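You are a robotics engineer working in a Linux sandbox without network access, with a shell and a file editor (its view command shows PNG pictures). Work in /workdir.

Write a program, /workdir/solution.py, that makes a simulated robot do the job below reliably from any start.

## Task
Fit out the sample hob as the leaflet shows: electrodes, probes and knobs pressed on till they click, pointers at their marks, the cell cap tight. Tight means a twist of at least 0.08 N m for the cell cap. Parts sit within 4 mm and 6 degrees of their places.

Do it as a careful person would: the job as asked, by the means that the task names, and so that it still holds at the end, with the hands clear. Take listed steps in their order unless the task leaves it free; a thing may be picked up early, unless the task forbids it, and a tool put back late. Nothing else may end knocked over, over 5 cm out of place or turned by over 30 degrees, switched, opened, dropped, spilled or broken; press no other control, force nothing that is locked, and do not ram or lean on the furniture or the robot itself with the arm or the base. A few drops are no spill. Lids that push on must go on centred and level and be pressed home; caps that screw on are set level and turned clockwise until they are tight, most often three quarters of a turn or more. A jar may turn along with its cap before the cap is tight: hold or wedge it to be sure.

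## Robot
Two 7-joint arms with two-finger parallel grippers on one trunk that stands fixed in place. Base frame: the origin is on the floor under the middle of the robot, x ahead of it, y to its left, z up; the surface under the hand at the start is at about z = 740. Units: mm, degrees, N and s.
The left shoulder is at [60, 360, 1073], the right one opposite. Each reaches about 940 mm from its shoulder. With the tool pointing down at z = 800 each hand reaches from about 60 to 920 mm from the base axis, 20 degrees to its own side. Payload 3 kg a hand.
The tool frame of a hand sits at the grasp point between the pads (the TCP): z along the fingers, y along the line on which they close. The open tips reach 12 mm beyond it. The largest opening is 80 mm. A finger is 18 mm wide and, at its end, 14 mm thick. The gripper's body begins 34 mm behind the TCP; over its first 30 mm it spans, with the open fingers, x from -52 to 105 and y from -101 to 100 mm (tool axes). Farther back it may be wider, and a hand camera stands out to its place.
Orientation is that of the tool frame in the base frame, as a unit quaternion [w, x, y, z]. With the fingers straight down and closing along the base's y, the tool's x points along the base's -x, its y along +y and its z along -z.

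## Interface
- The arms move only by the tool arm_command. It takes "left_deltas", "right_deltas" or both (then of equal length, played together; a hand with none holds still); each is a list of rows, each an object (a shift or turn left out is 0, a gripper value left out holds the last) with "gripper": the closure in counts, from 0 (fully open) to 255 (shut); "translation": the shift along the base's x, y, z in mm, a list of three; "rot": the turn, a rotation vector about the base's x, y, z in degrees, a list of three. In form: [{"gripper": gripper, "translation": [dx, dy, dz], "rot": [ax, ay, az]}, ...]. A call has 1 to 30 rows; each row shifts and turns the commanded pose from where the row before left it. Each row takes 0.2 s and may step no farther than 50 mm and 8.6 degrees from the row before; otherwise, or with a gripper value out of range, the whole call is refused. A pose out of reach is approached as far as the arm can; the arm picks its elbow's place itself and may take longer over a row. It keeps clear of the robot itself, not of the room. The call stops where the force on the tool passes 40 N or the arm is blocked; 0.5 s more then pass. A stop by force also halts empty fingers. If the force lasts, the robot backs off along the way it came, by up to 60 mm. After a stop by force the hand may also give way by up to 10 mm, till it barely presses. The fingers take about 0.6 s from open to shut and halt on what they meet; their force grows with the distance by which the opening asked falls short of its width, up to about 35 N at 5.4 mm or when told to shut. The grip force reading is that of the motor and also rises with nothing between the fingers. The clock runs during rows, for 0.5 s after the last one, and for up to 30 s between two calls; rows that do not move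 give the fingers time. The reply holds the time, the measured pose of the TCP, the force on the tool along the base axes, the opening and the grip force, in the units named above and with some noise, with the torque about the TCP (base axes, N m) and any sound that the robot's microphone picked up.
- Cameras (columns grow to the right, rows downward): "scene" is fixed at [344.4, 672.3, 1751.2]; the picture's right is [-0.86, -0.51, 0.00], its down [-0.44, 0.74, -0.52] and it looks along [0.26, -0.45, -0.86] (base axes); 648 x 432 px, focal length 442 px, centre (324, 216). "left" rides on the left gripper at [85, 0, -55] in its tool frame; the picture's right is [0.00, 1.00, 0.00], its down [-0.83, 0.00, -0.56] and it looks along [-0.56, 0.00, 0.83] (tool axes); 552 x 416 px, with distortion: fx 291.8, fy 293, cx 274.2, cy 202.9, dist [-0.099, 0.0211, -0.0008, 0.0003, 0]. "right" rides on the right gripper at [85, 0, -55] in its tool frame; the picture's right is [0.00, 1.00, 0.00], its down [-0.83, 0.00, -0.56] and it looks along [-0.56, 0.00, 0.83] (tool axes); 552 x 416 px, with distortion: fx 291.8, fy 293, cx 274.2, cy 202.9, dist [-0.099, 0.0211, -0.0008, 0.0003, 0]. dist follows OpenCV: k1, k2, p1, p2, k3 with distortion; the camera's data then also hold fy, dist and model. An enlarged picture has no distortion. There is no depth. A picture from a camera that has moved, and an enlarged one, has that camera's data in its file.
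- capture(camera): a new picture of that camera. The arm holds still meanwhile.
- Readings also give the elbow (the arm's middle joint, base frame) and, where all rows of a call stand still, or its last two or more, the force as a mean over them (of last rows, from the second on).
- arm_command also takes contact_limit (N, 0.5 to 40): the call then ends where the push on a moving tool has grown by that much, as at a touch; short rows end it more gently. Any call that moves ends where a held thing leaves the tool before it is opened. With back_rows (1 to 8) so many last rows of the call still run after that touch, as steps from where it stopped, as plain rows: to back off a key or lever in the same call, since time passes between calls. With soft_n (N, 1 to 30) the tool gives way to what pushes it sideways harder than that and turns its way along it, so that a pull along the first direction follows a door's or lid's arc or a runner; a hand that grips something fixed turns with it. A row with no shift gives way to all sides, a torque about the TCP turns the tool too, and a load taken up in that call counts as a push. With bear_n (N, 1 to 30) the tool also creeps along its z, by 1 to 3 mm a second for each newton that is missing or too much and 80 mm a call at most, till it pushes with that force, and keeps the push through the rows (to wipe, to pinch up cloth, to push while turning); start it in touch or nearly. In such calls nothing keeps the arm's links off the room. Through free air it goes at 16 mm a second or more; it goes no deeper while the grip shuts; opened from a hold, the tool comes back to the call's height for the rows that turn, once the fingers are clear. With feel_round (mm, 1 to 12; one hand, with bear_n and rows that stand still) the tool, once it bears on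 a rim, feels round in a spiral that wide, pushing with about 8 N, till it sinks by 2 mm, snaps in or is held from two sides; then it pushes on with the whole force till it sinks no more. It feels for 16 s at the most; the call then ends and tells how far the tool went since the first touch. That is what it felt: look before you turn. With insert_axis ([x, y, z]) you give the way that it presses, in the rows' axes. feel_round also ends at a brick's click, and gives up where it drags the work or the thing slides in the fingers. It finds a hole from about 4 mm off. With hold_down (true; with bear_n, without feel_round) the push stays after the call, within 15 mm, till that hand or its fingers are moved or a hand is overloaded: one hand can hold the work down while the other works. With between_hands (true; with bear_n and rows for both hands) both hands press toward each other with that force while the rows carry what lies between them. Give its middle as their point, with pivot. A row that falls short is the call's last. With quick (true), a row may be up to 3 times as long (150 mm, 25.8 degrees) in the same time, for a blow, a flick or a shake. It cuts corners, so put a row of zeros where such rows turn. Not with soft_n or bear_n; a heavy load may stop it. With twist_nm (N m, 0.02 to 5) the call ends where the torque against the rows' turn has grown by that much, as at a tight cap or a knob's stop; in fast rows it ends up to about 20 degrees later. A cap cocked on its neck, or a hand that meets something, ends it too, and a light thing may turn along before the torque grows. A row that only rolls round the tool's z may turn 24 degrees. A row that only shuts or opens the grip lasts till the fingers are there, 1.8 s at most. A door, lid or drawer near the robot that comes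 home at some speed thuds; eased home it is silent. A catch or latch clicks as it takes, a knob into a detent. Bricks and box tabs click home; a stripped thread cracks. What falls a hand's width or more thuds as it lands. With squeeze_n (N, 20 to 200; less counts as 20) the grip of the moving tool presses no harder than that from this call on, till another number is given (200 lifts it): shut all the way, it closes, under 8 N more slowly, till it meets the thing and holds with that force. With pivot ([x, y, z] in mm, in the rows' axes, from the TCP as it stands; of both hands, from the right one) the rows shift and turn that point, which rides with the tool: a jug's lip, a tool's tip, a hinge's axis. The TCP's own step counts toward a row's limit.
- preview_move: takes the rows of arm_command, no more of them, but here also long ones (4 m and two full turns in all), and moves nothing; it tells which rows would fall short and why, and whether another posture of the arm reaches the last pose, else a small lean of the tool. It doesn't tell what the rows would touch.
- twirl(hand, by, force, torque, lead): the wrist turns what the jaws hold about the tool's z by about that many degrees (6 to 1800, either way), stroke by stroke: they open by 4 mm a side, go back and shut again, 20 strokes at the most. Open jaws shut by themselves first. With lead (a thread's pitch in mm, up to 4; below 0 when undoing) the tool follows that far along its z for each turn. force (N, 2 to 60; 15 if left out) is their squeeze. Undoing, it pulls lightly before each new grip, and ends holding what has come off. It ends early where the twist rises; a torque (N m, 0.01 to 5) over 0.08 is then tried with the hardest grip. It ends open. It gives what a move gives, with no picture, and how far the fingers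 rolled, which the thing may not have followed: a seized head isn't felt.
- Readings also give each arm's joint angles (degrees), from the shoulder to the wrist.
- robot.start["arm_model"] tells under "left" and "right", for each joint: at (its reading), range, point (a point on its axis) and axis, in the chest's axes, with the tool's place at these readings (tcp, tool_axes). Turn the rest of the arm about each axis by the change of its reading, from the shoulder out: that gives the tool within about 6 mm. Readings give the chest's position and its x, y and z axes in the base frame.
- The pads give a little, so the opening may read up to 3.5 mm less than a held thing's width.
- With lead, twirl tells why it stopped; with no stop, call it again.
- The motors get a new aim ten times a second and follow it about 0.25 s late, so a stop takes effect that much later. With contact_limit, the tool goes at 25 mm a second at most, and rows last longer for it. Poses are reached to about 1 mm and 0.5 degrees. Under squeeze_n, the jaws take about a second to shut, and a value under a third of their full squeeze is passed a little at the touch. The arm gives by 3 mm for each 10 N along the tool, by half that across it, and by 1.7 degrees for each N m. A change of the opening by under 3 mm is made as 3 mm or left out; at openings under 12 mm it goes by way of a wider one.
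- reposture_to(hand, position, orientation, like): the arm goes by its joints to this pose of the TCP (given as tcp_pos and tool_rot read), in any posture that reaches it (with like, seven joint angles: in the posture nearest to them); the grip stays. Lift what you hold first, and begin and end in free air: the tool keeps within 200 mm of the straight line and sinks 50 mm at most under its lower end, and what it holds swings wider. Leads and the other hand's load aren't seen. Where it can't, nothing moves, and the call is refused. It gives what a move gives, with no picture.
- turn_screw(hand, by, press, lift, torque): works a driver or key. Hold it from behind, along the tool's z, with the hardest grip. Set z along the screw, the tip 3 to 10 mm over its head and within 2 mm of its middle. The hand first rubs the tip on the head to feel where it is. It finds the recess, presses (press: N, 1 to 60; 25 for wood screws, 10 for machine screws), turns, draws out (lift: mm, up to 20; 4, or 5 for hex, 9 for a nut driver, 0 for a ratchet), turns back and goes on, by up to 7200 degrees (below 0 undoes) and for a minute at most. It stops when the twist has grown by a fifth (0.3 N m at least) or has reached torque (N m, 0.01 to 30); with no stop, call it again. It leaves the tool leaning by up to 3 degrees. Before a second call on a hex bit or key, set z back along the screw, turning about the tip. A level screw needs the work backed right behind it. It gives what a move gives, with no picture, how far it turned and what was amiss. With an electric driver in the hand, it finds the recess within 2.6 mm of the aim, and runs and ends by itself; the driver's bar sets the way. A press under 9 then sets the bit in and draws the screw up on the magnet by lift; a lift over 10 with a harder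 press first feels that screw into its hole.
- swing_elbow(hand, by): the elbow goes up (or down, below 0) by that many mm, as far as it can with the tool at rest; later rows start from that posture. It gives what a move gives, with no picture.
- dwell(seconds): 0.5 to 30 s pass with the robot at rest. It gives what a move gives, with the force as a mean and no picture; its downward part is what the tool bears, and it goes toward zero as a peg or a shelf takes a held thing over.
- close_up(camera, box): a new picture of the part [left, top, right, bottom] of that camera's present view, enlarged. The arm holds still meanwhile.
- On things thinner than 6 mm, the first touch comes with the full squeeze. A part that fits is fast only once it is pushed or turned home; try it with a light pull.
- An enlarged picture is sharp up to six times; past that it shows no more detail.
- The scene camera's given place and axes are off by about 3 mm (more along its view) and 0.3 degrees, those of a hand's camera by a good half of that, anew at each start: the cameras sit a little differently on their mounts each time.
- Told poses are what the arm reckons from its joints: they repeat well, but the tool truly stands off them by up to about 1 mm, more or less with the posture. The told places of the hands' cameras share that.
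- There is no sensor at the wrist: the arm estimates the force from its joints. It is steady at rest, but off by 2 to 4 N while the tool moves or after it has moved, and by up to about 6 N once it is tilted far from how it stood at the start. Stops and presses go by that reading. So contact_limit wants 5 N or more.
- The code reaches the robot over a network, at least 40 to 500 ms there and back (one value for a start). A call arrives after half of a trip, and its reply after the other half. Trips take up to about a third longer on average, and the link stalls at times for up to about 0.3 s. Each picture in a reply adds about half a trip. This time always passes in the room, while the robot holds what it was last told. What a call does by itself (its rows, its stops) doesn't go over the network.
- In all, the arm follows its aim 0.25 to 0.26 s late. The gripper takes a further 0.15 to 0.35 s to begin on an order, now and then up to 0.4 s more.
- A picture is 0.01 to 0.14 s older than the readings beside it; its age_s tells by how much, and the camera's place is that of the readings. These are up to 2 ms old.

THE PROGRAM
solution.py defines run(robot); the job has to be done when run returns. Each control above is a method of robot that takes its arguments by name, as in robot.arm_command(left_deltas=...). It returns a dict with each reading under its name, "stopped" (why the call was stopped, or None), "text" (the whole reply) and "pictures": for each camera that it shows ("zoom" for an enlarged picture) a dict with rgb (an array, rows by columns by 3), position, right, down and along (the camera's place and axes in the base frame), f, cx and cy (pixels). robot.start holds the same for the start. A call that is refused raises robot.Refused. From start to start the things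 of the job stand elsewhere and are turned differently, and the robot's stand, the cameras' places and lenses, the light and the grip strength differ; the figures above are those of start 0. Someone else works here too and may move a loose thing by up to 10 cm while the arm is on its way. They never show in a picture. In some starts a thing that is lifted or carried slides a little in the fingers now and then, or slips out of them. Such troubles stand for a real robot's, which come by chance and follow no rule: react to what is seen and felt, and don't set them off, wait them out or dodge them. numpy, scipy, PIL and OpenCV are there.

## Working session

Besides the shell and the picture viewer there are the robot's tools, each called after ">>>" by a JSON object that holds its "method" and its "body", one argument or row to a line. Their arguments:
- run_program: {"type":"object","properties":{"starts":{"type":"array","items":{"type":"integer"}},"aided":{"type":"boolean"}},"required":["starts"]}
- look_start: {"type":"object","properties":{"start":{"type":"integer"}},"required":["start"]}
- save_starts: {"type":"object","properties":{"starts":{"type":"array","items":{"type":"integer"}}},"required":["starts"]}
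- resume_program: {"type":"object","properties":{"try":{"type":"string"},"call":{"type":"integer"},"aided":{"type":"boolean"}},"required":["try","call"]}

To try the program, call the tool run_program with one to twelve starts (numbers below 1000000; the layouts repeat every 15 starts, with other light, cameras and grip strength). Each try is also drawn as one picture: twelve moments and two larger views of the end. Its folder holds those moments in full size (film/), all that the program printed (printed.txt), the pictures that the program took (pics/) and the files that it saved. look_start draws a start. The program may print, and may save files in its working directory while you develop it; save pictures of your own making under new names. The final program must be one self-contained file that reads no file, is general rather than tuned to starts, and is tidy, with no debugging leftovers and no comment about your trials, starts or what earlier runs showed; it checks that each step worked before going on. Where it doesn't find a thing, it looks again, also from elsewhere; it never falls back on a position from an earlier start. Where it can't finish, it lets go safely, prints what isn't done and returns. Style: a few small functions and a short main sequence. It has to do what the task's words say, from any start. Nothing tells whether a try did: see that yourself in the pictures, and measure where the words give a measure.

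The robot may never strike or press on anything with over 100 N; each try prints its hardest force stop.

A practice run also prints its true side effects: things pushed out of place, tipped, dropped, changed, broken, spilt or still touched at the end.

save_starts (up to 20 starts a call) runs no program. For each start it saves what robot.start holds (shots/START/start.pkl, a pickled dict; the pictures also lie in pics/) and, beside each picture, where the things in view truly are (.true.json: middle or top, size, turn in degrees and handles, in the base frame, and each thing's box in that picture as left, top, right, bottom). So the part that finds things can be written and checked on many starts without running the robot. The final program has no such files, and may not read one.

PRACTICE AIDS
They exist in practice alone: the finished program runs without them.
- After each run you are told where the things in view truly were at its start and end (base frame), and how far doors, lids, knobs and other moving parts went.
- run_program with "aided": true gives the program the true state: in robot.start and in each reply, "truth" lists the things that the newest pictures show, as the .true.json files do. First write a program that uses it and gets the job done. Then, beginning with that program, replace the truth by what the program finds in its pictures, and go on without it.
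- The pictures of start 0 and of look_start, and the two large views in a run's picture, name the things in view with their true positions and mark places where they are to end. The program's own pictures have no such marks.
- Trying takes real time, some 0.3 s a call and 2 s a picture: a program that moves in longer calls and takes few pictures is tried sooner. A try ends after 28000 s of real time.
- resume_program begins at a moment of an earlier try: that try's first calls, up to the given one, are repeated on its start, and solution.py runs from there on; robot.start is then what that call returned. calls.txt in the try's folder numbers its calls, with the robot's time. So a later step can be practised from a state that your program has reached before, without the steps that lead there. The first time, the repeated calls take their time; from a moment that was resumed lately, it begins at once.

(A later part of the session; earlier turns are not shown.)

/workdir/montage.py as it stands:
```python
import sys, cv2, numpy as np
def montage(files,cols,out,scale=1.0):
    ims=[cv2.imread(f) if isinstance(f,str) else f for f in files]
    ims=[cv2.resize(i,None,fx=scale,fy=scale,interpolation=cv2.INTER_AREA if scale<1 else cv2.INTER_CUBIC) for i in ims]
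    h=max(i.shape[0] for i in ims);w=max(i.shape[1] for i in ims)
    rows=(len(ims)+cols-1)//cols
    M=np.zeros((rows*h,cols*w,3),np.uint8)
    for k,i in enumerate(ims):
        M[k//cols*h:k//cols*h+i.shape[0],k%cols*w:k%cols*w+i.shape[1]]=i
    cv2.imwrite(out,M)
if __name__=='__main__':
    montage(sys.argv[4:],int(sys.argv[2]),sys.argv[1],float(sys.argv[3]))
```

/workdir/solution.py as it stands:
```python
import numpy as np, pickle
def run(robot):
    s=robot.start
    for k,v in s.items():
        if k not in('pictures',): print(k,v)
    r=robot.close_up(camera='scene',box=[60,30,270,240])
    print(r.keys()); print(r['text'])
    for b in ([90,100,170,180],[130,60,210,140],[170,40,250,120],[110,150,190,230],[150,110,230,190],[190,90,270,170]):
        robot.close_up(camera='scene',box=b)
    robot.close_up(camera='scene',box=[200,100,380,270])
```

View /workdir/m.png

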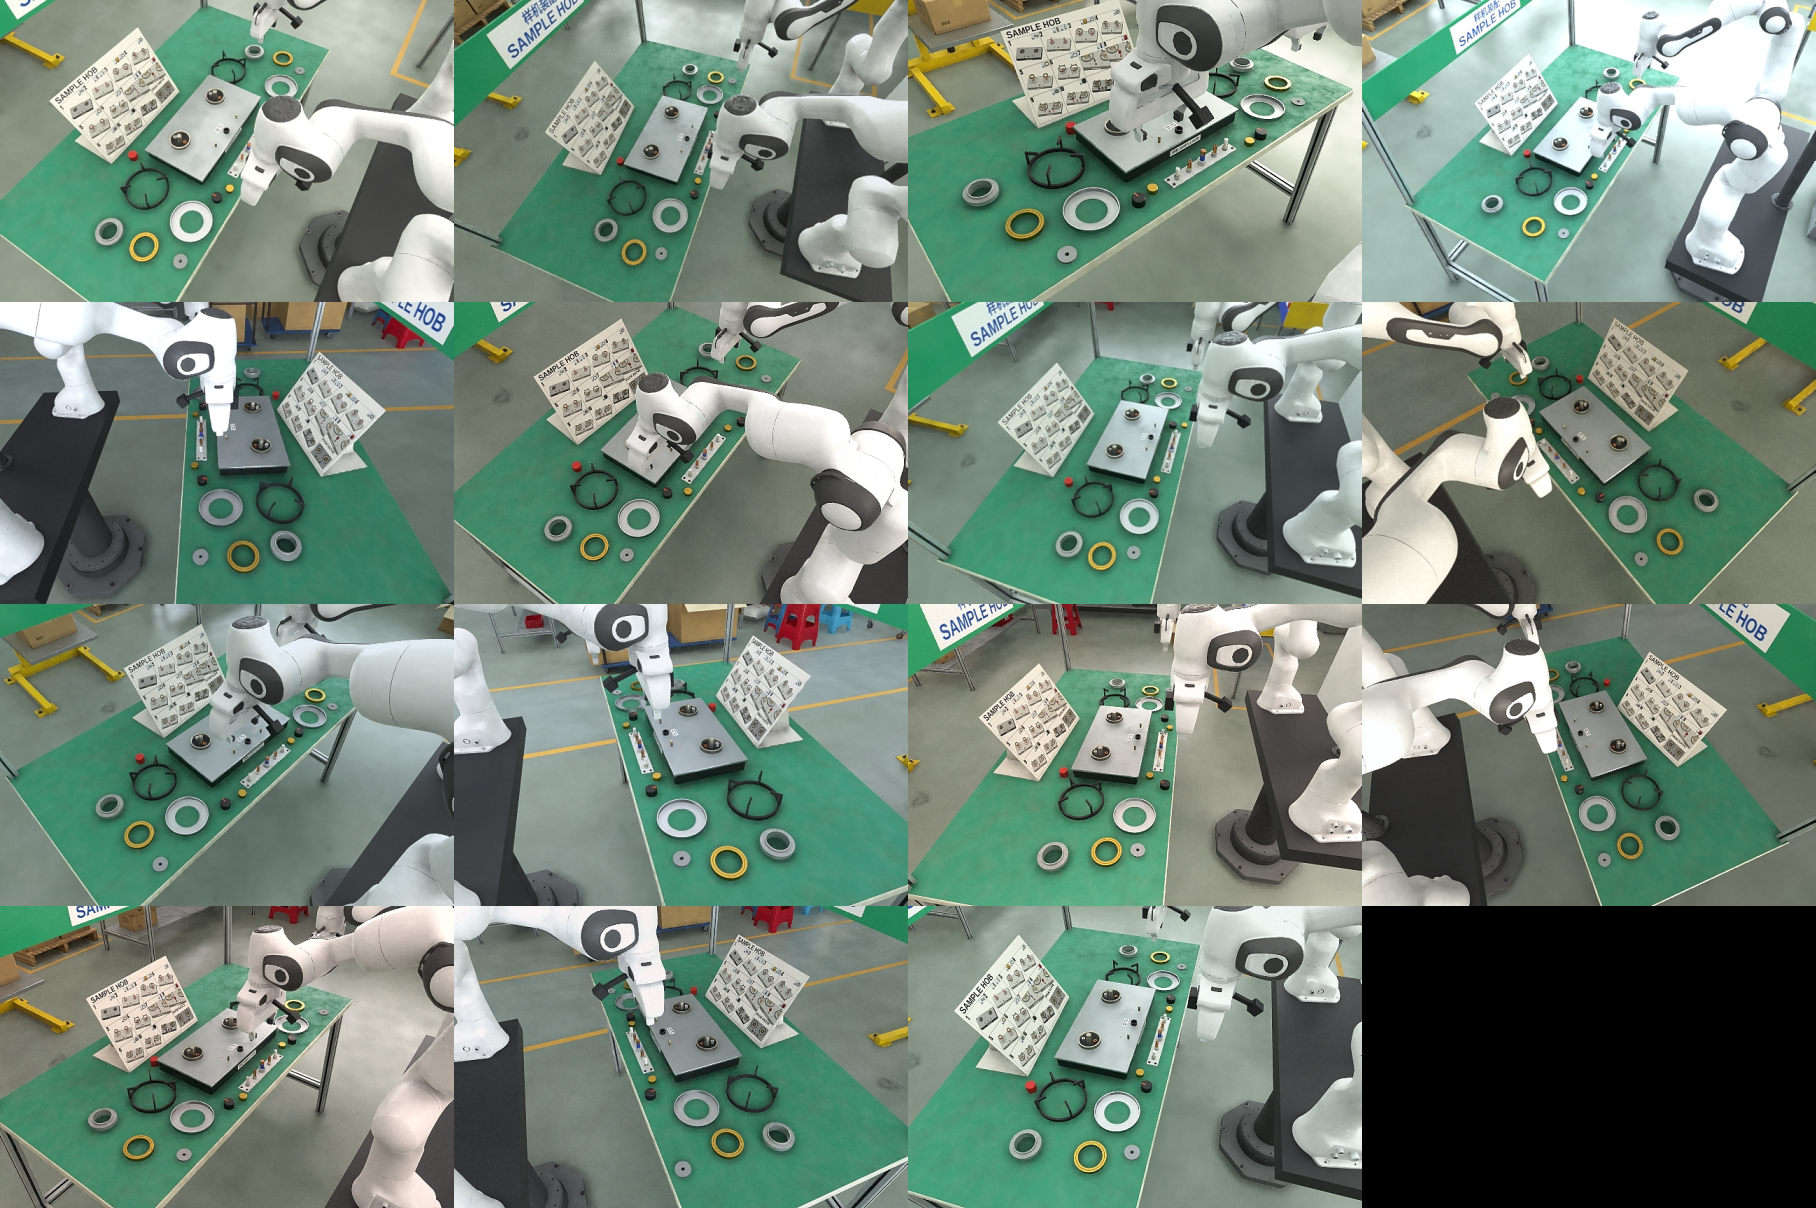

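```bash
cd /workdir; cat > tab.py <<'E'
import json,glob,pickle,numpy as np
for s in range(15):
    seen={}
    for f in glob.glob(f'shots/{s}/pics/*.true.json'):
        for t in json.load(open(f))['things']:
            seen[(t['name'],tuple(t['centre']))]=t
    st=pickle.load(open(f'shots/{s}/start.pkl','rb'))
    print('--',s,st['left_tcp_pos'],st['right_tcp_pos'],st['left_tool_rot'],st['right_tool_rot'],st['chest position'])
    print('; '.join(f"{k[0].split()[-1]} {k[1][0]:.0f},{k[1][1]:.0f},{k[1][2]:.0f} {seen[k]['yaw']:.0f}" for k in sorted(seen)))
    if s==0: 
        print(st.keys()); 
    if s in(1,2): print({k[0]:seen[k]['size'] for k in seen})
E
python3 tab.py
```

```text
-- 0 [441.7, 315.6, 1034.8] [678.5, -162.3, 1071.6] [0.0, 0.0, 1.0, 0.0] [0.0, 0.002, 1.0, 0.0] [0.0, -0.0, 1072.9]
crown 820,-385,753 -118; crown 826,608,753 -99; electrode 588,195,767 -90; cap 567,276,748 -73; cap 583,-77,748 -71; pan 618,442,747 -95; pan 619,-253,747 -89; probe 588,150,767 -90; ring 687,-418,746 -102; ring 700,588,746 -80; cell 588,100,769 -90; seal 577,565,743 -80; seal 589,-390,743 -106; support 821,422,769 -89; support 865,-225,769 -86; knob 588,328,751 -90
dict_keys(['stopped', 'text', 'time_s', 'left_tcp_pos', 'left_tool_rot', 'left_wrist_force', 'left_torque', 'left_opening', 'left_gripper_force', 'left_joint angles', 'left_elbow', 'right_tcp_pos', 'right_tool_rot', 'right_wrist_force', 'right_torque', 'right_opening', 'right_gripper_force', 'right_joint angles', 'right_elbow', 'chest position', 'chest axes', 'pictures', 'arm_model'])
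-- 1 [485.7, 337.4, 1064.1] [531.5, -135.1, 1097.7] [0.0, 0.0, 1.0, 0.0] [0.0, 0.0, 1.0, 0.0] [-0.1, 0.0, 1073.1]
crown 844,590,753 -70; crown 846,-406,753 -54; electrode 588,195,767 -90; cap 568,-64,748 -69; cap 576,262,748 -59; pan 632,445,747 -93; pan 679,-258,747 -89; probe 588,150,767 -90; ring 688,-402,746 -81; ring 707,625,746 -88; cell 588,100,769 -90; seal 593,-411,743 -96; seal 610,593,743 -99; support 830,435,769 -90; support 858,-228,769 -100; knob 569,327,751 -99
{'drip pan': [140.0, 140.0, 14.0], 'burner crown': [88.0, 86.0, 26.0], 'flame ring': [90.0, 88.0, 13.0], 'centre cap': [28.0, 28.0, 16.0], 'pan support': [156.0, 156.0, 58.0], 'knob seal': [44.0, 44.0, 6.0], 'igniter cell': [14.0, 14.0, 50.0], 'burner electrode': [11.0, 11.0, 43.0], 'flame probe': [11.0, 11.0, 43.0], 'pointer knob': [36.0, 36.0, 23.0]}
-- 2 [481.0, 366.7, 1071.1] [518.8, -161.7, 1057.9] [0.0, 0.0, 1.0, 0.0] [0.0, 0.0, 1.0, 0.0] [0.1, 0.2, 1073.0]
crown 865,623,753 -120; crown 872,-410,753 -103; electrode 588,195,767 -90; cap 561,-73,748 -69; cap 597,275,748 -122; pan 641,436,747 -86; pan 648,-247,747 -81; probe 588,150,767 -90; ring 702,585,746 -76; ring 708,-410,746 -92; cell 588,100,769 -90; seal 568,552,743 -82; seal 597,-373,743 -53; support 830,422,769 -88; support 844,-233,769 -96; knob 588,328,751 -90
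{'drip pan': [140.0, 140.0, 14.0], 'burner crown': [88.0, 86.0, 26.0], 'flame ring': [90.0, 88.0, 13.0], 'centre cap': [28.0, 28.0, 16.0], 'pan support': [156.0, 156.0, 58.0], 'knob seal': [44.0, 44.0, 6.0], 'igniter cell': [14.0, 14.0, 50.0], 'burner electrode': [11.0, 11.0, 43.0], 'flame probe': [11.0, 11.0, 43.0], 'pointer knob': [36.0, 36.0, 23.0]}
-- 3 [510.9, 340.8, 1059.9] [587.5, -172.1, 1040.5] [0.001, 0.0, 1.0, 0.0] [0.0, 0.0, 1.0, 0.0] [-0.0, -0.0, 1073.1]
crown 874,-424,753 -78; crown 902,621,753 -60; electrode 588,195,767 -90; cap 599,277,748 -100; cap 602,-60,748 -72; pan 623,443,747 -100; pan 624,-245,747 -100; probe 588,150,767 -90; ring 689,623,746 -82; ring 704,-410,746 -109; cell 588,100,769 -90; seal 569,588,743 -78; seal 587,-375,743 -54; support 821,427,769 -89; support 845,-232,769 -91; knob 595,328,751 -90
-- 4 [593.4, 342.8, 1042.0] [652.5, -151.0, 1028.7] [0.0, 0.0, 1.0, 0.0] [0.0, 0.001, 1.0, 0.001] [-0.0, -0.1, 1073.2]
crown 832,-393,753 -83; crown 862,616,753 -66; electrode 588,195,767 -90; cap 562,260,748 -69; cap 564,-59,748 -82; pan 614,432,747 -92; pan 651,-248,747 -98; probe 588,150,767 -90; ring 702,589,746 -99; ring 706,-417,746 -79; cell 588,100,769 -90; seal 586,-409,743 -84; seal 593,611,743 -121; support 818,436,769 -92; support 846,-237,769 -84; knob 593,316,751 -99
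-- 5 [584.2, 365.3, 1080.1] [653.1, -133.9, 1055.5] [-0.001, -0.003, 1.0, -0.001] [0.0, 0.0, 1.0, 0.0] [-0.2, -0.0, 1072.9]
crown 827,621,753 -100; crown 890,-400,753 -82; electrode 588,195,767 -90; cap 555,258,748 -78; cap 586,-66,748 -91; pan 628,-234,747 -88; pan 634,437,747 -90; probe 588,150,767 -90; ring 688,600,746 -108; ring 711,-429,746 -95; cell 588,100,769 -90; seal 587,560,743 -107; seal 592,-397,743 -88; support 826,-225,769 -97; support 830,435,769 -90; knob 611,305,751 -99
-- 6 [479.4, 307.2, 1085.5] [561.7, -185.6, 1030.9] [0.0, 0.0, 1.0, 0.0] [0.0, -0.001, 1.0, 0.0] [-0.2, 0.1, 1073.0]
crown 833,626,753 -124; crown 835,-402,753 -83; electrode 588,195,767 -90; cap 559,-76,748 -85; cap 612,277,748 -80; pan 635,454,747 -88; pan 676,-243,747 -99; probe 588,150,767 -90; ring 706,-406,746 -77; ring 713,629,746 -91; cell 588,100,769 -90; seal 592,-391,743 -70; seal 616,587,743 -64; support 827,432,769 -92; support 863,-247,769 -94; knob 608,343,751 -69
-- 7 [595.0, 309.2, 1090.3] [404.7, -68.0, 1081.5] [0.0, 0.001, 1.0, 0.001] [0.001, -0.001, 1.0, 0.0] [-0.0, -0.1, 1073.1]
crown 850,614,753 -57; crown 918,-399,753 -64; electrode 588,195,767 -90; cap 575,-76,748 -99; cap 607,266,748 -61; pan 615,436,747 -90; pan 653,-255,747 -87; probe 588,150,767 -90; ring 700,-421,746 -104; ring 707,597,746 -91; cell 588,100,769 -90; seal 562,569,743 -95; seal 582,-401,743 -78; support 817,440,769 -89; support 835,-232,769 -92; knob 603,325,751 -79
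-- 8 [554.6, 287.3, 1091.7] [688.3, -104.6, 1096.1] [0.0, 0.0, 1.0, 0.0] [0.0, -0.001, 1.0, 0.0] [0.1, -0.1, 1072.8]
crown 846,604,753 -104; crown 868,-407,753 -112; electrode 588,195,767 -90; cap 566,258,748 -89; cap 596,-61,748 -92; pan 627,-235,747 -90; pan 638,447,747 -99; probe 588,150,767 -90; ring 690,-371,746 -93; ring 693,596,746 -98; cell 588,100,769 -90; seal 573,608,743 -89; seal 593,-363,743 -98; support 827,435,769 -91; support 918,-238,769 -88; knob 578,329,751 -105
-- 9 [491.1, 299.7, 1039.7] [593.3, -136.7, 1059.8] [-0.001, 0.001, 1.0, 0.0] [0.0, 0.0, 1.0, 0.0] [-0.1, 0.0, 1073.1]
crown 842,-409,753 -64; crown 861,562,753 -89; electrode 588,195,767 -90; cap 568,275,748 -86; cap 610,-59,748 -71; pan 621,454,747 -95; pan 634,-249,747 -77; probe 588,150,767 -90; ring 694,610,746 -84; ring 701,-419,746 -79; cell 588,100,769 -90; seal 578,580,743 -89; seal 595,-371,743 -90; support 831,424,769 -90; support 861,-242,769 -87; knob 607,332,751 -87
-- 10 [520.5, 393.5, 1096.5] [611.1, -172.3, 1088.3] [0.0, 0.001, 1.0, 0.0] [0.0, -0.001, 1.0, 0.001] [-0.0, 0.0, 1073.3]
crown 854,636,753 -79; crown 884,-430,753 -76; electrode 588,195,767 -90; cap 561,-58,748 -118; cap 614,260,748 -87; pan 642,450,747 -87; pan 678,-242,747 -87; probe 588,150,767 -90; ring 690,-384,746 -97; ring 703,594,746 -101; cell 588,100,769 -90; seal 587,-418,743 -96; seal 613,571,743 -87; support 835,416,769 -91; support 859,-239,769 -80; knob 554,299,751 -90
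-- 11 [583.1, 372.8, 1105.5] [504.3, -95.9, 1110.9] [0.0, 0.0, 1.0, 0.0] [0.0, 0.0, 1.0, 0.0] [0.1, 0.1, 1072.9]
crown 822,599,753 -100; crown 844,-395,753 -91; electrode 588,195,767 -90; cap 553,-61,748 -84; cap 582,271,748 -82; pan 625,-249,747 -83; pan 643,436,747 -90; probe 588,150,767 -90; ring 685,585,746 -100; ring 687,-404,746 -93; cell 588,100,769 -90; seal 585,-414,743 -72; seal 590,590,743 -110; support 823,-227,769 -85; support 825,428,769 -96; knob 605,323,751 -96
-- 12 [497.2, 276.2, 1066.8] [524.6, -179.2, 1098.8] [0.0, 0.0, 1.0, 0.0] [0.0, -0.001, 1.0, 0.0] [-0.0, 0.0, 1073.0]
crown 835,-404,753 -113; crown 868,605,753 -95; electrode 588,195,767 -90; cap 565,259,748 -75; cap 604,-76,748 -106; pan 645,-230,747 -90; pan 645,430,747 -90; probe 588,150,767 -90; ring 695,620,746 -109; ring 709,-376,746 -102; cell 588,100,769 -90; seal 571,560,743 -84; seal 580,-408,743 -96; support 819,429,769 -86; support 870,-230,769 -79; knob 583,315,751 -90
-- 13 [473.3, 311.9, 1109.4] [558.3, -158.1, 1098.0] [0.0, 0.0, 1.0, 0.0] [0.0, 0.0, 1.0, 0.0] [-0.1, 0.0, 1072.9]
crown 851,-417,753 -74; crown 871,607,753 -93; electrode 588,195,767 -90; cap 587,-70,748 -101; cap 604,261,748 -91; pan 645,430,747 -90; pan 677,-235,747 -90; probe 588,150,767 -90; ring 695,577,746 -86; ring 707,-381,746 -84; cell 588,100,769 -90; seal 563,-404,743 -94; seal 582,565,743 -71; support 817,428,769 -95; support 868,-240,769 -87; knob 612,310,751 -90
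-- 14 [444.0, 331.5, 1079.9] [665.6, -149.6, 1028.1] [0.0, 0.0, 1.0, 0.0] [0.0, -0.001, 1.0, -0.001] [-0.1, -0.1, 1072.9]
crown 852,-426,753 -102; crown 867,606,753 -83; electrode 588,195,767 -90; cap 584,-66,748 -60; cap 618,274,748 -81; pan 643,-243,747 -96; pan 649,434,747 -90; probe 588,150,767 -90; ring 680,592,746 -85; ring 694,-419,746 -85; cell 588,100,769 -90; seal 572,548,743 -87; seal 584,-377,743 -120; support 820,-218,769 -88; support 830,435,769 -90; knob 584,323,751 -91
```

```bash
cd /workdir; cat > lib0.py <<'E'
import numpy as np, pickle, cv2
from scipy.spatial.transform import Rotation as Rot
DOWN=Rot.from_quat([0,1,0,0])
def ori(yaw=0,pitch=0):
    return Rot.from_euler('z',yaw,degrees=True)*Rot.from_euler('y',-pitch,degrees=True)*DOWN
class Arm:
    def __init__(s,robot,side):
        s.r=robot;s.side=side;s.last=robot.start
    @property
    def pos(s): return np.array(s.last[s.side+'_tcp_pos'],float)
    @property
    def rot(s):
        w,x,y,z=s.last[s.side+'_tool_rot'];return Rot.from_quat([x,y,z,w])
    def rows(s,rows,**k):
        s.last=s.r.arm_command(**{s.side+'_deltas':rows},**k);return s.last
    def go(s,p=None,R=None,step=40,grip=None,**k):
        d=np.zeros(3) if p is None else np.array(p,float)-s.pos
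        w=np.zeros(3) if R is None else (R*s.rot.inv()).as_rotvec(degrees=True)
        n=int(max(1,np.ceil(np.linalg.norm(d)/step),np.ceil(np.linalg.norm(w)/8)))
        row={'translation':(d/n).tolist(),'rot':(w/n).tolist()}
        if grip is not None: row['gripper']=grip
        while n>0:
            m=min(n,30);r=s.rows([row]*m,**k);n-=m
            if r['stopped']: print('stopped',r['stopped']);break
        return r
    def cap(s): return s.r.capture(camera=s.side)
    def zoom(s,box): return s.r.close_up(camera=s.side,box=box)
E
cat lib0.py > solution.py; cat >> solution.py <<'E'
def run(robot):
    L=Arm(robot,'left');R=Arm(robot,'right')
    R.go([550,-350,1050])
    r=L.go([760,130,1080],ori(0,20))
    print(r.keys(),r['pictures'].keys() if 'pictures' in r else None);print(r['text'])
    r=L.cap(); print(r['text'],r['truth'])
    r=L.go([800,130,1030],ori(0,25))
    print(r['text'])
    r=L.cap(); print(r['truth'])
    for y in (40,130,220):
        for x in (100,200,300):
            L.zoom([x,y,x+152,y+114])
E
```

```text
(no output)
```

>>> {"method": "run_program", "body": {
  "starts": [0],
  "aided": true
}}

```text
start 0: the program ran to its end; ended at 11 s after 14 calls; force stops 0; side effects: none; picture: runs/003_start0/film.png
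truly, at the start (base frame, mm): drip pan middle [618.0, 442.0, 747.0], turned -95.0 degrees; burner crown middle [826.0, 608.0, 753.0], turned -99.0 degrees; flame ring middle [700.0, 588.0, 746.0], turned -80.0 degrees; centre cap middle [567.0, 276.0, 748.0], turned -73.0 degrees; pan support middle [821.0, 422.0, 769.0], turned -89.0 degrees; knob seal middle [577.0, 565.0, 743.0], turned -80.0 degrees; drip pan middle [619.0, -253.0, 747.0], turned -89.0 degrees; burner crown middle [820.0, -385.0, 753.0], turned -118.0 degrees; flame ring middle [687.0, -418.0, 746.0], turned -102.0 degrees; centre cap middle [583.0, -77.0, 748.0], turned -71.0 degrees; pan support middle [865.0, -225.0, 769.0], turned -86.0 degrees; knob seal middle [589.0, -390.0, 743.0], turned -106.0 degrees; igniter cell middle [588.0, 100.0, 769.0], turned -90.0 degrees; burner electrode middle [588.0, 195.0, 767.0], turned -90.0 degrees; flame probe middle [588.0, 150.0, 767.0], turned -90.0 degrees; pointer knob middle [588.0, 328.0, 751.0], turned -90.0 degrees
truly, at the end (base frame, mm): drip pan middle [618.0, 442.0, 747.0], turned -95.0 degrees; burner crown middle [826.0, 608.0, 753.0], turned -99.0 degrees; flame ring middle [700.0, 588.0, 746.0], turned -80.0 degrees; centre cap middle [567.0, 276.0, 748.0], turned -73.0 degrees; pan support middle [821.0, 422.0, 769.0], turned -89.0 degrees; knob seal middle [577.0, 565.0, 743.0], turned -80.0 degrees; drip pan middle [619.0, -253.0, 747.0], turned -89.0 degrees; burner crown middle [820.0, -385.0, 753.0], turned -118.0 degrees; flame ring middle [687.0, -418.0, 746.0], turned -102.0 degrees; centre cap middle [583.0, -77.0, 748.0], turned -71.0 degrees; pan support middle [865.0, -225.0, 769.0], turned -86.0 degrees; knob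 seal middle [589.0, -390.0, 743.0], turned -106.0 degrees; igniter cell middle [588.0, 100.0, 769.0], turned -90.0 degrees; burner electrode middle [588.0, 195.0, 767.0], turned -90.0 degrees; flame probe middle [588.0, 150.0, 767.0], turned -90.0 degrees; pointer knob middle [588.0, 328.0, 751.0], turned -90.0 degrees
, 131.5, -0.5, 56.9, 1.7]
right_elbow: [95.0, -361.0, 1398.1]
left joints allow a turn about the tool's z of: [260.0, -120.0]
chest position: [-0.2, -0.0, 1072.9]
chest axes: [[1.0, 0.0, 0.0002], [0.0, 1.0, 0.0], [-0.0002, 0.0, 1.0]]
[{'name': 'drip pan', 'centre': [618.0, 442.0, 747.0], 'size': [140.0, 140.0, 14.0], 'yaw': -95.0, 'tilt': 0, 'foot_top_z': [740.0, 754.0]}, {'name': 'burner crown', 'centre': [826.0, 608.0, 753.0], 'size': [88.0, 86.0, 26.0], 'yaw': -99.0, 'tilt': 0, 'foot_top_z': [740.0, 766.0]}, {'name': 'flame ring', 'centre': [700.0, 588.0, 746.0], 'size': [90.0, 88.0, 13.0], 'yaw': -80.0, 'tilt': 0, 'foot_top_z': [740.0, 753.0]}, {'name': 'centre cap', 'centre': [567.0, 276.0, 748.0], 'size': [28.0, 28.0, 16.0], 'yaw': -73.0, 'tilt': 0, 'foot_top_z': [740.0, 756.0]}, {'name': 'pan support', 'centre': [821.0, 422.0, 769.0], 'size': [156.0, 156.0, 58.0], 'yaw': -89.0, 'tilt': 0, 'foot_top_z': [740.0, 798.0]}, {'name': 'knob seal', 'centre': [577.0, 565.0, 743.0], 'size': [44.0, 44.0, 6.0], 'yaw': -80.0, 'tilt': 0, 'foot_top_z': [740.0, 746.0]}, {'name': 'drip pan', 'centre': [619.0, -253.0, 747.0], 'size': [140.0, 140.0, 14.0], 'yaw': -89.0, 'tilt': 0, 'foot_top_z': [740.0, 754.0]}, {'name': 'burner crown', 'centre': [820.0, -385.0, 753.0], 'size': [88.0, 86.0, 26.0], 'yaw': -118.0, 'tilt': 0, 'foot_top_z': [740.0, 766.0]}, {'name': 'flame ring', 'centre': [687.0, -418.0, 746.0], 'size': [90.0, 88.0, 13.0], 'yaw': -102.0, 'tilt': 0, 'foot_top_z':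 [740.0, 753.0]}, {'name': 'centre cap', 'centre': [583.0, -77.0, 748.0], 'size': [28.0, 28.0, 16.0], 'yaw': -71.0, 'tilt': 0, 'foot_top_z': [740.0, 756.0]}, {'name': 'pan support', 'centre': [865.0, -225.0, 769.0], 'size': [156.0, 156.0, 58.0], 'yaw': -86.0, 'tilt': 0, 'foot_top_z': [740.0, 798.0]}, {'name': 'knob seal', 'centre': [589.0, -390.0, 743.0], 'size': [44.0, 44.0, 6.0], 'yaw': -106.0, 'tilt': 0, 'foot_top_z': [740.0, 746.0]}, {'name': 'igniter cell', 'centre': [588.0, 100.0, 769.0], 'size': [14.0, 14.0, 50.0], 'yaw': -90.0, 'tilt': 0, 'foot_top_z': [744.0, 794.0]}, {'name': 'burner electrode', 'centre': [588.0, 195.0, 767.0], 'size': [11.0, 11.0, 43.0], 'yaw': -90.0, 'tilt': 0, 'foot_top_z': [746.0, 789.0]}, {'name': 'flame probe', 'centre': [588.0, 150.0, 767.0], 'size': [11.0, 11.0, 43.0], 'yaw': -90.0, 'tilt': 0, 'foot_top_z': [746.0, 789.0]}, {'name': 'pointer knob', 'centre': [588.0, 328.0, 751.0], 'size': [36.0, 36.0, 23.0], 'yaw': -90.0, 'tilt': 0, 'foot_top_z': [740.0, 763.0]}]
```

```bash
cd /workdir; cut -c1-300 runs/003_start0/printed.txt | head -60; ls runs/003_start0/pics; python3 - <<'E'
import cv2,glob
from montage import montage
fs=sorted(glob.glob('runs/003_start0/pics/*.png'))[3:]
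montage([cv2.imread(f)[::-1,::-1] for f in fs][::-1],3,'m.png',1)
E
```

```text
dict_keys(['stopped', 'text', 'time_s', 'left_tcp_pos', 'left_tool_rot', 'left_wrist_force', 'left_torque', 'left_opening', 'left_gripper_force', 'left_joint angles', 'left_elbow', 'right_tcp_pos', 'right_tool_rot', 'right_wrist_force', 'right_torque', 'right_opening', 'right_gripper_force', 'right_
time_s: 4.8
left_tcp_pos: [759.9, 129.1, 1079.4]
left_tool_rot: [0.173, 0.0, 0.985, 0.002]
left_wrist_force: [0.4, 0.7, -1.2]
left_torque: [-0.06, 0.0, -0.07]
left_opening: 80.0
left_gripper_force: 0.0
left_joint angles: [11.4, 24.1, 9.5, 90.1, -14.2, 48.0, 27.3]
left_elbow: [257.1, 305.8, 1328.0]
right_tcp_pos: [550.0, -350.2, 1050.2]
right_tool_rot: [0.0, 0.002, 1.0, 0.0]
right_wrist_force: [0.3, 0.7, 0.4]
right_torque: [-0.11, 0.01, 0.11]
right_opening: 80.0
right_gripper_force: 0.1
right_joint angles: [3.9, -8.5, -2.7, 131.5, -0.5, 56.9, 1.7]
right_elbow: [94.9, -362.0, 1397.9]
left joints allow a turn about the tool's z of: [250.0, -100.0]
chest position: [0.2, -0.1, 1072.9]
chest axes: [[1.0, -0.0001, -0.0001], [0.0001, 1.0, 0.0001], [0.0001, -0.0001, 1.0]]
taken [{'name': 'drip pan', 'centre': [618.0, 442.0, 747.0], 'size': [140.0, 140.0, 14.0], 'yaw': -95.0, 'tilt': 0, 'foot_top_z': [740.0, 754.0]}, {'name': 'burner crown', 'centre': [826.0, 608.0, 753.0], 'size': [88.0, 86.0, 26.0], 'yaw': -99.0, 'tilt': 0, 'foot_top_z': [740.0, 766.0]}, {'name': 'f
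time_s: 6.4
left_tcp_pos: [799.6, 130.9, 1030.8]
left_tool_rot: [0.216, 0.0, 0.976, -0.002]
left_wrist_force: [-1.0, -0.7, 0.0]
left_torque: [0.01, -0.03, -0.13]
left_opening: 80.0
left_gripper_force: 0.1
left_joint angles: [12.2, 31.8, 7.2, 87.3, -17.8, 38.4, 29.4]
left_elbow: [288.0, 300.1, 1299.0]
right_tcp_pos: [549.6, -349.8, 1050.2]
right_tool_rot: [0.0, 0.002, 1.0, 0.0]
right_wrist_force: [0.0, 1.8, 1.0]
right_torque: [-0.21, 0.01, 0.05]
right_opening: 80.0
right_gripper_force: 0.0
right_joint angles: [4.0, -8.4, -2.7, 131.5, -0.5, 56.9, 1.7]
right_elbow: [95.0, -361.0, 1398.1]
left joints allow a turn about the tool's z of: [260.0, -120.0]
chest position: [-0.2, -0.0, 1072.9]
chest axes: [[1.0, 0.0, 0.0002], [0.0, 1.0, 0.0], [-0.0002, 0.0, 1.0]]
[{'name': 'drip pan', 'centre': [618.0, 442.0, 747.0], 'size': [140.0, 140.0, 14.0], 'yaw': -95.0, 'tilt': 0, 'foot_top_z': [740.0, 754.0]}, {'name': 'burner crown', 'centre': [826.0, 608.0, 753.0], 'size': [88.0, 86.0, 26.0], 'yaw': -99.0, 'tilt': 0, 'foot_top_z': [740.0, 766.0]}, {'name': 'flame r
000_left.json
000_left.png
000_right.json
000_right.png
000_scene.json
000_scene.png
003_left.json
003_left.png
006_left.json
006_left.png
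007_zoom.json
007_zoom.png
008_zoom.json
008_zoom.png
009_zoom.json
009_zoom.png
010_zoom.json
010_zoom.png
011_zoom.json
011_zoom.png
012_zoom.json
012_zoom.png
013_zoom.json
013_zoom.png
014_zoom.json
014_zoom.png
016_zoom.json
016_zoom.png
```

View /workdir/m.png

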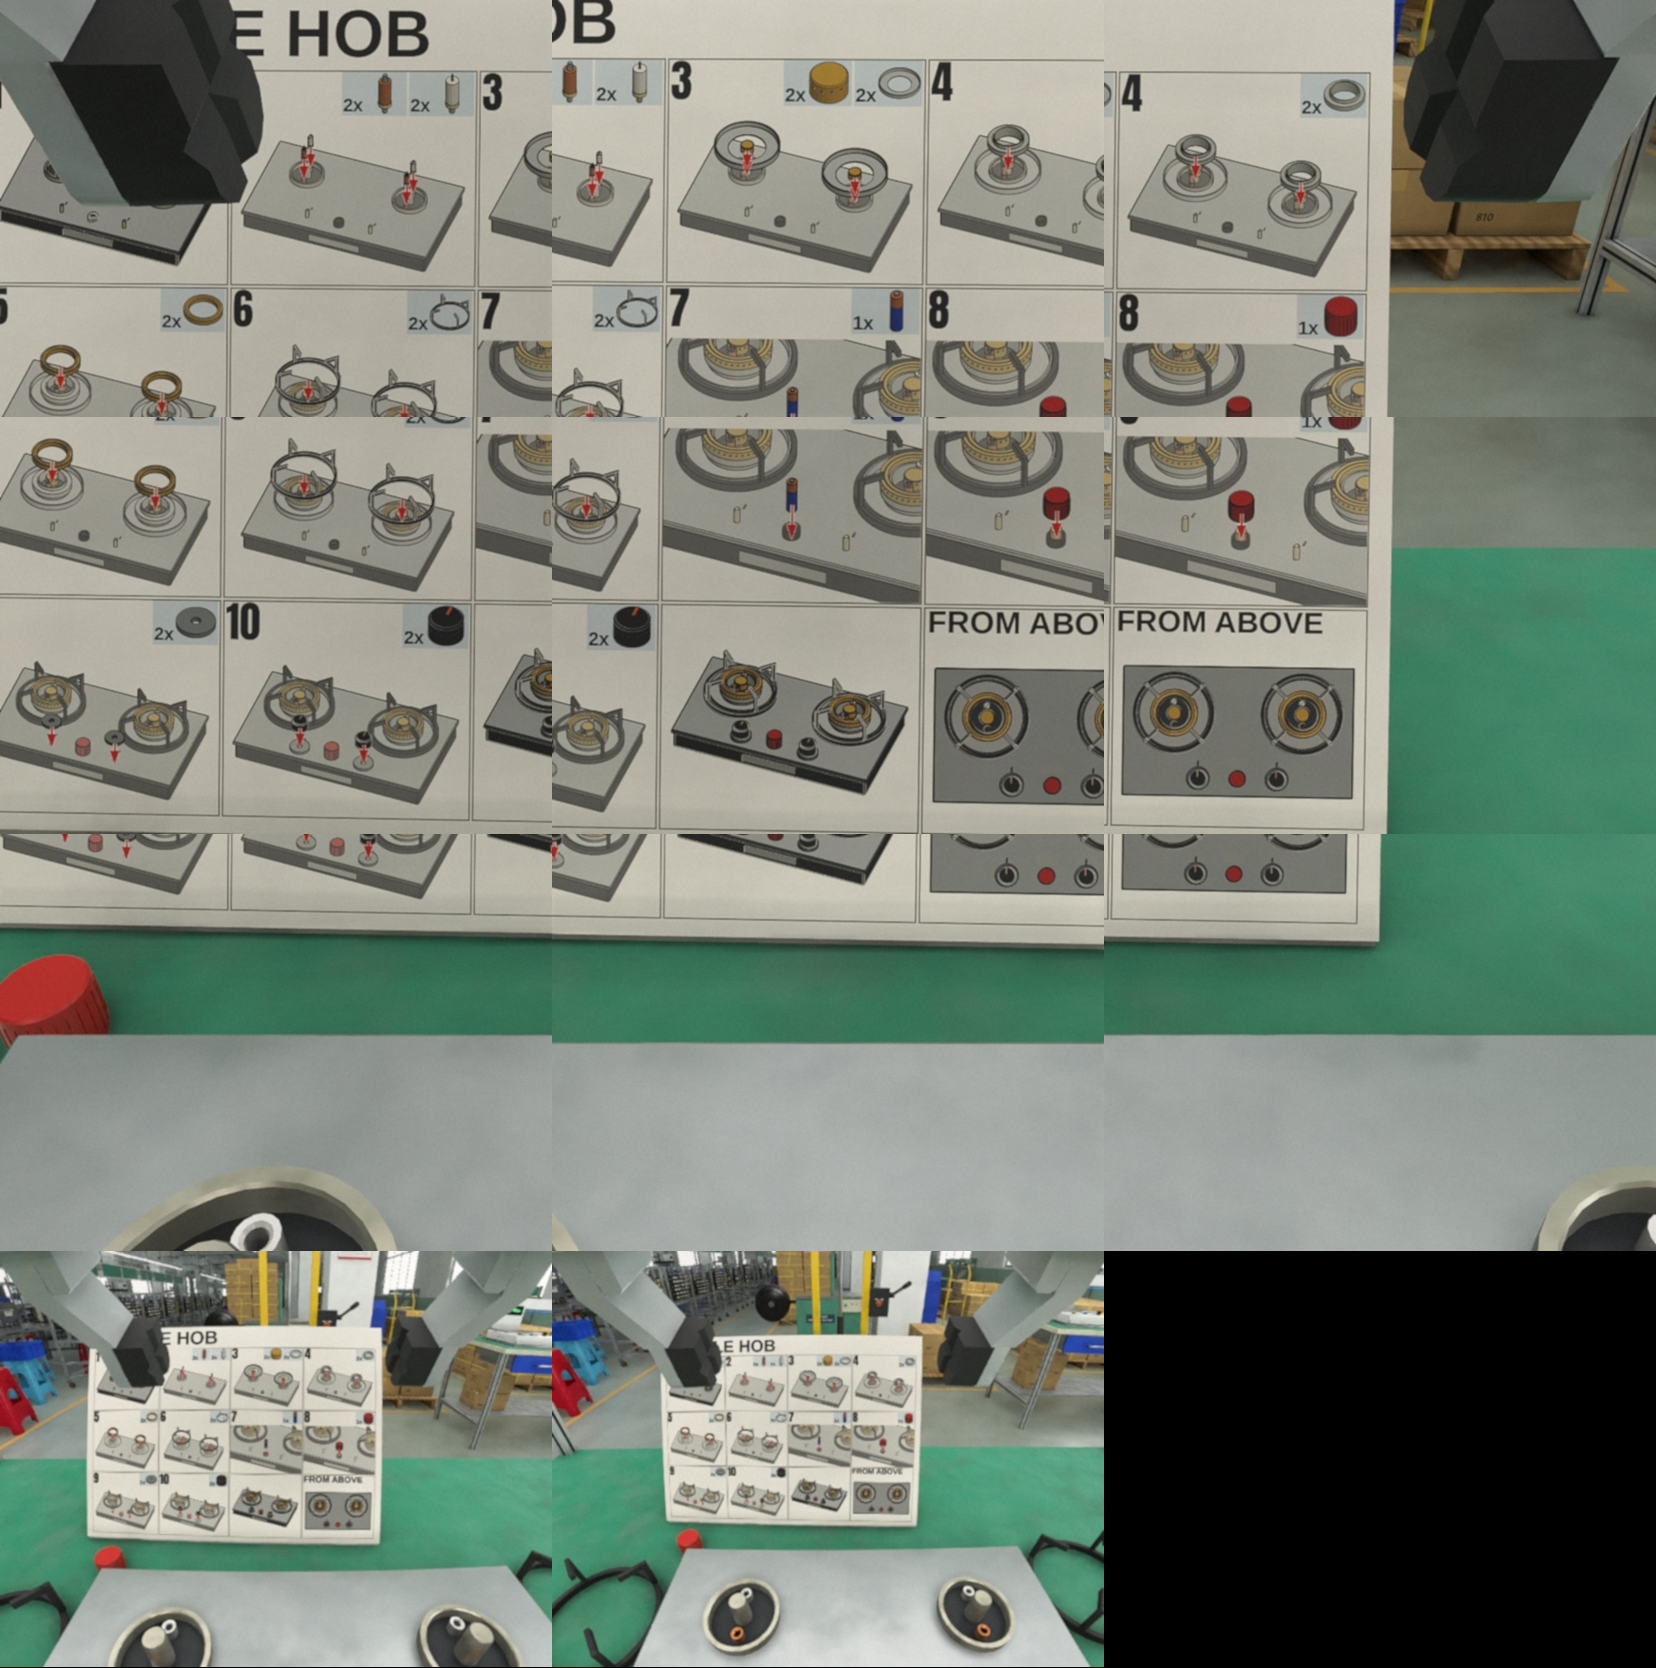

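```bash
cd /workdir; cat >> lib0.py <<'E'
CAM_AT=np.array([85,0,-55.]);CAM_AX=np.array([[0,1,0],[-.827,0,-.562],[-.562,0,.827]])
def aim(arm,P,dist,yaw=0,pitch=0,**k):
    R=ori(yaw,pitch)
    c=np.array(P,float)-dist*R.apply(CAM_AX[2])
    return arm.go(c-R.apply(CAM_AT),R,**k)
def zoom_at(arm,P,size,tag=None):
    R=arm.rot;c=arm.pos+R.apply(CAM_AT)
    q=CAM_AX@R.inv().apply(np.array(P,float)-c)
    k=arm.r.start['pictures'][arm.side]
    u=k['cx']+k['f']*q[0]/q[2];v=k['cy']+k['f']*q[1]/q[2];h=k['f']*size/q[2]/2
    r=arm.zoom([u-h*552/416,v-h,u+h*552/416,v+h])
    if tag:
        pickle.dump(r['pictures']['zoom'],open(tag+'.pkl','wb'))
    return r
E
cat lib0.py > solution.py; cat >> solution.py <<'E'
def run(robot):
    L=Arm(robot,'left');R=Arm(robot,'right')
    R.go([550,-400,1050])
    r=L.go([800,60,1030],ori(0,25))
    print(list(r.keys()), r.get('pictures'))
    r=L.go([880,20,920],ori(0,25))
    L.cap()
    L.zoom([180,140,400,305])
    L.go([780,100,1000],ori(0,0))
    for tag,P,size,dist,pitch in [
      ('bl',[810,225,800],100,170,-20),('bl2',[810,225,800],100,170,15),
      ('br',[810,-25,800],100,170,-20),
      ('cellsock',[690,100,800],70,170,-20),('cellsock2',[690,100,800],70,170,15),
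      ('shaft',[690,170,800],70,170,-20),('shaft2',[690,170,800],70,170,15),
      ('rack',[588,150,770],110,170,-20),('rack2',[588,150,770],110,190,20),
      ('knob',[580,305,750],80,170,-20),('knob2',[580,305,750],80,180,15),
      ('pan',[618,442,747],160,220,-20),('pan2',[618,442,747],120,220,20),
      ('seal',[577,565,743],60,170,-20),('seal2',[577,565,743],60,170,15),
      ('ring',[700,588,746],110,170,-20),('ring2',[700,588,746],90,190,20),
      ('crown',[826,608,753],110,170,-20),('crown2',[826,608,753],90,190,20),
      ('sup',[821,422,769],180,250,-20),('sup2',[821,422,769],160,250,20),
      ]:
        aim(L,P,dist,0,pitch)
        print(tag,L.pos)
        zoom_at(L,P,size,tag)
E
```

```text
(no output)
```

>>> {"method": "run_program", "body": {
  "starts": [0]
}}

```text
start 0: the program crashed; ended at 17 s after 12 calls; force stops 0; side effects: none; picture: runs/004_start0/film.png
truly, at the start (base frame, mm): drip pan middle [618.0, 442.0, 747.0], turned -95.0 degrees; burner crown middle [826.0, 608.0, 753.0], turned -99.0 degrees; flame ring middle [700.0, 588.0, 746.0], turned -80.0 degrees; centre cap middle [567.0, 276.0, 748.0], turned -73.0 degrees; pan support middle [821.0, 422.0, 769.0], turned -89.0 degrees; knob seal middle [577.0, 565.0, 743.0], turned -80.0 degrees; drip pan middle [619.0, -253.0, 747.0], turned -89.0 degrees; burner crown middle [820.0, -385.0, 753.0], turned -118.0 degrees; flame ring middle [687.0, -418.0, 746.0], turned -102.0 degrees; centre cap middle [583.0, -77.0, 748.0], turned -71.0 degrees; pan support middle [865.0, -225.0, 769.0], turned -86.0 degrees; knob seal middle [589.0, -390.0, 743.0], turned -106.0 degrees; igniter cell middle [588.0, 100.0, 769.0], turned -90.0 degrees; burner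 electrode middle [588.0, 195.0, 767.0], turned -90.0 degrees; flame probe middle [588.0, 150.0, 767.0], turned -90.0 degrees; pointer knob middle [588.0, 328.0, 751.0], turned -90.0 degrees
truly, at the end (base frame, mm): drip pan middle [618.0, 442.0, 747.0], turned -95.0 degrees; burner crown middle [826.0, 608.0, 753.0], turned -99.0 degrees; flame ring middle [700.0, 588.0, 746.0], turned -80.0 degrees; centre cap middle [567.0, 276.0, 748.0], turned -73.0 degrees; pan support middle [821.0, 422.0, 769.0], turned -89.0 degrees; knob seal middle [577.0, 565.0, 743.0], turned -80.0 degrees; drip pan middle [619.0, -253.0, 747.0], turned -89.0 degrees; burner crown middle [820.0, -385.0, 753.0], turned -118.0 degrees; flame ring middle [687.0, -418.0, 746.0], turned -102.0 degrees; centre cap middle [583.0, -77.0, 748.0], turned -71.0 degrees; pan support middle [865.0, -225.0, 769.0], turned -86.0 degrees; knob seal middle [589.0, -390.0, 743.0], turned -106.0 degrees; igniter cell middle [588.0, 100.0, 769.0], turned -90.0 degrees; burner electrode middle [588.0, 195.0, 767.0], turned -90.0 degrees; flame probe middle [588.0, 150.0, 767.0], turned -90.0 degrees; pointer knob middle [588.0, 328.0, 751.0], turned -90.0 degrees
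['stopped', 'text', 'time_s', 'left_tcp_pos', 'left_tool_rot', 'left_wrist_force', 'left_torque', 'left_opening', 'left_gripper_force', 'left_joint angles', 'left_elbow', 'right_tcp_pos', 'right_tool_rot', 'right_wrist_force', 'right_torque', 'right_opening', 'right_gripper_force', 'right_joint angles', 'right_elbow', "left joints allow a turn about the tool's z of", 'chest position', 'chest axes', 'pictures'] {}
bl [801.9 158.2 946.4]
bl2 [777.1 224.9 881.3]
br [805.   89.2 881.6]
Traceback (most recent call last):
  File "solution.py", line 66, in run
    zoom_at(L,P,size,tag)
    ~~~~~~~^^^^^^^^^^^^^^
  File "solution.py", line 38, in zoom_at
    r=arm.zoom([u-h*552/416,v-h,u+h*552/416,v+h])
  File "solution.py", line 27, in zoom
    def zoom(s,box): return s.r.close_up(camera=s.side,box=box)
                            ~~~~~~~~~~~~^^^^^^^^^^^^^^^^^^^^^^^
Refused: -43.915526707194005 is not a number from 0 to 552
```

```bash
cd /workdir; python3 - <<'E'
s=open('lib0.py').read()
s=s.replace("r=arm.zoom([u-h*552/416,v-h,u+h*552/416,v+h])","r=arm.zoom([max(0,u-h*552/416),max(0,v-h),min(552,u+h*552/416),min(416,v+h)])")
open('lib0.py','w').write(s)
E
cat lib0.py > solution.py; cat >> solution.py <<'E'
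def run(robot):
    L=Arm(robot,'left');R=Arm(robot,'right')
    R.go([550,-400,1050])
    L.go([700,200,1000],ori(0,0))
    for tag,P,size,dist,pitch in [
      ('bl',[810,225,800],100,170,-5),('bl2',[810,225,800],100,170,20),
      ('cellsock',[690,100,800],70,170,-20),('cellsock2',[690,100,800],70,180,20),
      ('shaft',[690,170,800],70,170,-20),('shaft2',[690,170,800],70,180,20),
      ('rack',[588,150,770],110,170,-25),('rack2',[588,150,770],110,190,20),
      ('knob',[580,305,750],80,170,-25),('knob2',[580,305,750],80,180,15),
      ('pan',[618,442,747],160,220,-25),('pan2',[618,442,747],120,220,20),
      ('seal',[577,565,743],60,170,-25),('seal2',[577,565,743],60,170,15),
      ('ring',[700,588,746],110,170,-20),('ring2',[700,588,746],90,190,20),
      ('crown',[826,608,753],110,190,0),('crown2',[826,608,753],90,190,25),
      ('sup',[821,422,769],180,250,-10),('sup2',[821,422,769],160,250,20),
      ('redcap',[925,300,755],60,300,10),
      ]:
        aim(L,P,dist,0,pitch)
        print(tag,L.pos)
        zoom_at(L,P,size,tag)
    L.go([550,400,1050],ori(0,0))
    for tag,P,size,dist,pitch in [
      ('br',[810,-25,800],100,170,5),('rackr',[588,50,770],110,170,-20),('knobr',[588,-110,750],110,170,-20)]:
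        aim(R,P,dist,0,pitch)
        print(tag,R.pos)
        zoom_at(R,P,size,tag)
E
```

```text
(no output)
```

>>> {"method": "run_program", "body": {
  "starts": [0],
  "aided": true
}}

```text
start 0: the program ran to its end; ended at 65 s after 51 calls; force stops 0; side effects: none; picture: runs/005_start0/film.png
truly, at the start (base frame, mm): drip pan middle [618.0, 442.0, 747.0], turned -95.0 degrees; burner crown middle [826.0, 608.0, 753.0], turned -99.0 degrees; flame ring middle [700.0, 588.0, 746.0], turned -80.0 degrees; centre cap middle [567.0, 276.0, 748.0], turned -73.0 degrees; pan support middle [821.0, 422.0, 769.0], turned -89.0 degrees; knob seal middle [577.0, 565.0, 743.0], turned -80.0 degrees; drip pan middle [619.0, -253.0, 747.0], turned -89.0 degrees; burner crown middle [820.0, -385.0, 753.0], turned -118.0 degrees; flame ring middle [687.0, -418.0, 746.0], turned -102.0 degrees; centre cap middle [583.0, -77.0, 748.0], turned -71.0 degrees; pan support middle [865.0, -225.0, 769.0], turned -86.0 degrees; knob seal middle [589.0, -390.0, 743.0], turned -106.0 degrees; igniter cell middle [588.0, 100.0, 769.0], turned -90.0 degrees; burner electrode middle [588.0, 195.0, 767.0], turned -90.0 degrees; flame probe middle [588.0, 150.0, 767.0], turned -90.0 degrees; pointer knob middle [588.0, 328.0, 751.0], turned -90.0 degrees
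truly, at the end (base frame, mm): drip pan middle [618.0, 442.0, 747.0], turned -95.0 degrees; burner crown middle [826.0, 608.0, 753.0], turned -99.0 degrees; flame ring middle [700.0, 588.0, 746.0], turned -80.0 degrees; centre cap middle [567.0, 276.0, 748.0], turned -73.0 degrees; pan support middle [821.0, 422.0, 769.0], turned -89.0 degrees; knob seal middle [577.0, 565.0, 743.0], turned -80.0 degrees; drip pan middle [619.0, -253.0, 747.0], turned -89.0 degrees; centre cap middle [583.0, -77.0, 748.0], turned -71.0 degrees; pan support middle [865.0, -225.0, 769.0], turned -86.0 degrees; knob seal middle [589.0, -390.0, 743.0], turned -106.0 degrees; igniter cell middle [588.0, 100.0, 769.0], turned -90.0 degrees; burner electrode middle [588.0, 195.0, 767.0], turned -90.0 degrees; flame probe middle [588.0, 150.0, 767.0], turned -90.0 degrees; pointer knob middle [588.0, 328.0, 751.0], turned -90.0 degrees; burner electrode middle [588.0, 5.0, 767.0], turned -90.0 degrees; flame probe middle [588.0, 50.0, 767.0], turned -90.0 degrees
bl [805.7 224.4 887.8]
bl2 [771.8 226.  876.5]
cellsock [708.9 100.2 884.1]
cellsock2 [643.2  99.4 882.2]
shaft [709.5 169.8 884.8]
shaft2 [642.4 170.5 882.7]
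rack [614.5 150.2 850.9]
rack2 [532.1 149.7 860.1]
knob [607.5 306.  831.2]
knob2 [540.3 304.3 837.5]
pan [636.  441.6 877.7]
pan2 [538.5 441.5 853.5]
seal [604.3 565.6 825.4]
seal2 [544.5 565.3 822.3]
ring [719.5 587.4 829.9]
ring2 [645.  587.7 835.2]
crown [803.5 608.2 854.1]
crown2 [763.9 607.6 837.5]
sup [791.3 423.6 928.3]
sup2 [717.4 420.9 892.2]
redcap [809.2 300.5 930.3]
br [791.6 -26.1 885.2]
rackr [607.8  50.4 854.4]
knobr [ 607.7 -109.9  832.8]
```

```bash
cd /workdir; ls runs/005_start0 runs/004_start0/pics; python3 - <<'E'
import cv2,glob
from montage import montage
fs=sorted(glob.glob('runs/005_start0/pics/*zoom.png'))
montage([cv2.imread(f)[::-1,::-1] for f in fs[:12]],3,'m.png',1)
montage([cv2.imread(f)[::-1,::-1] for f in fs[12:]],3,'m2.png',1)
fs=sorted(glob.glob('runs/004_start0/pics/*.png'))[3:5]
montage([cv2.imread(f)[::-1,::-1] for f in fs],2,'m3.png',1.5)
E
```

```text
runs/004_start0/pics:
000_left.json
000_left.png
000_right.json
000_right.png
000_scene.json
000_scene.png
005_left.json
005_left.png
006_zoom.json
006_zoom.png
010_zoom.json
010_zoom.png
012_zoom.json
012_zoom.png

runs/005_start0:
bl.pkl
bl2.pkl
br.pkl
calls.txt
cellsock.pkl
cellsock2.pkl
crown.pkl
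crown2.pkl
film
film.png
knob.pkl
knob2.pkl
knobr.pkl
pan.pkl
pan2.pkl
pics
printed.txt
rack.pkl
rack2.pkl
rackr.pkl
redcap.pkl
ring.pkl
ring2.pkl
seal.pkl
seal2.pkl
shaft.pkl
shaft2.pkl
solution.py
sup.pkl
sup2.pkl
```

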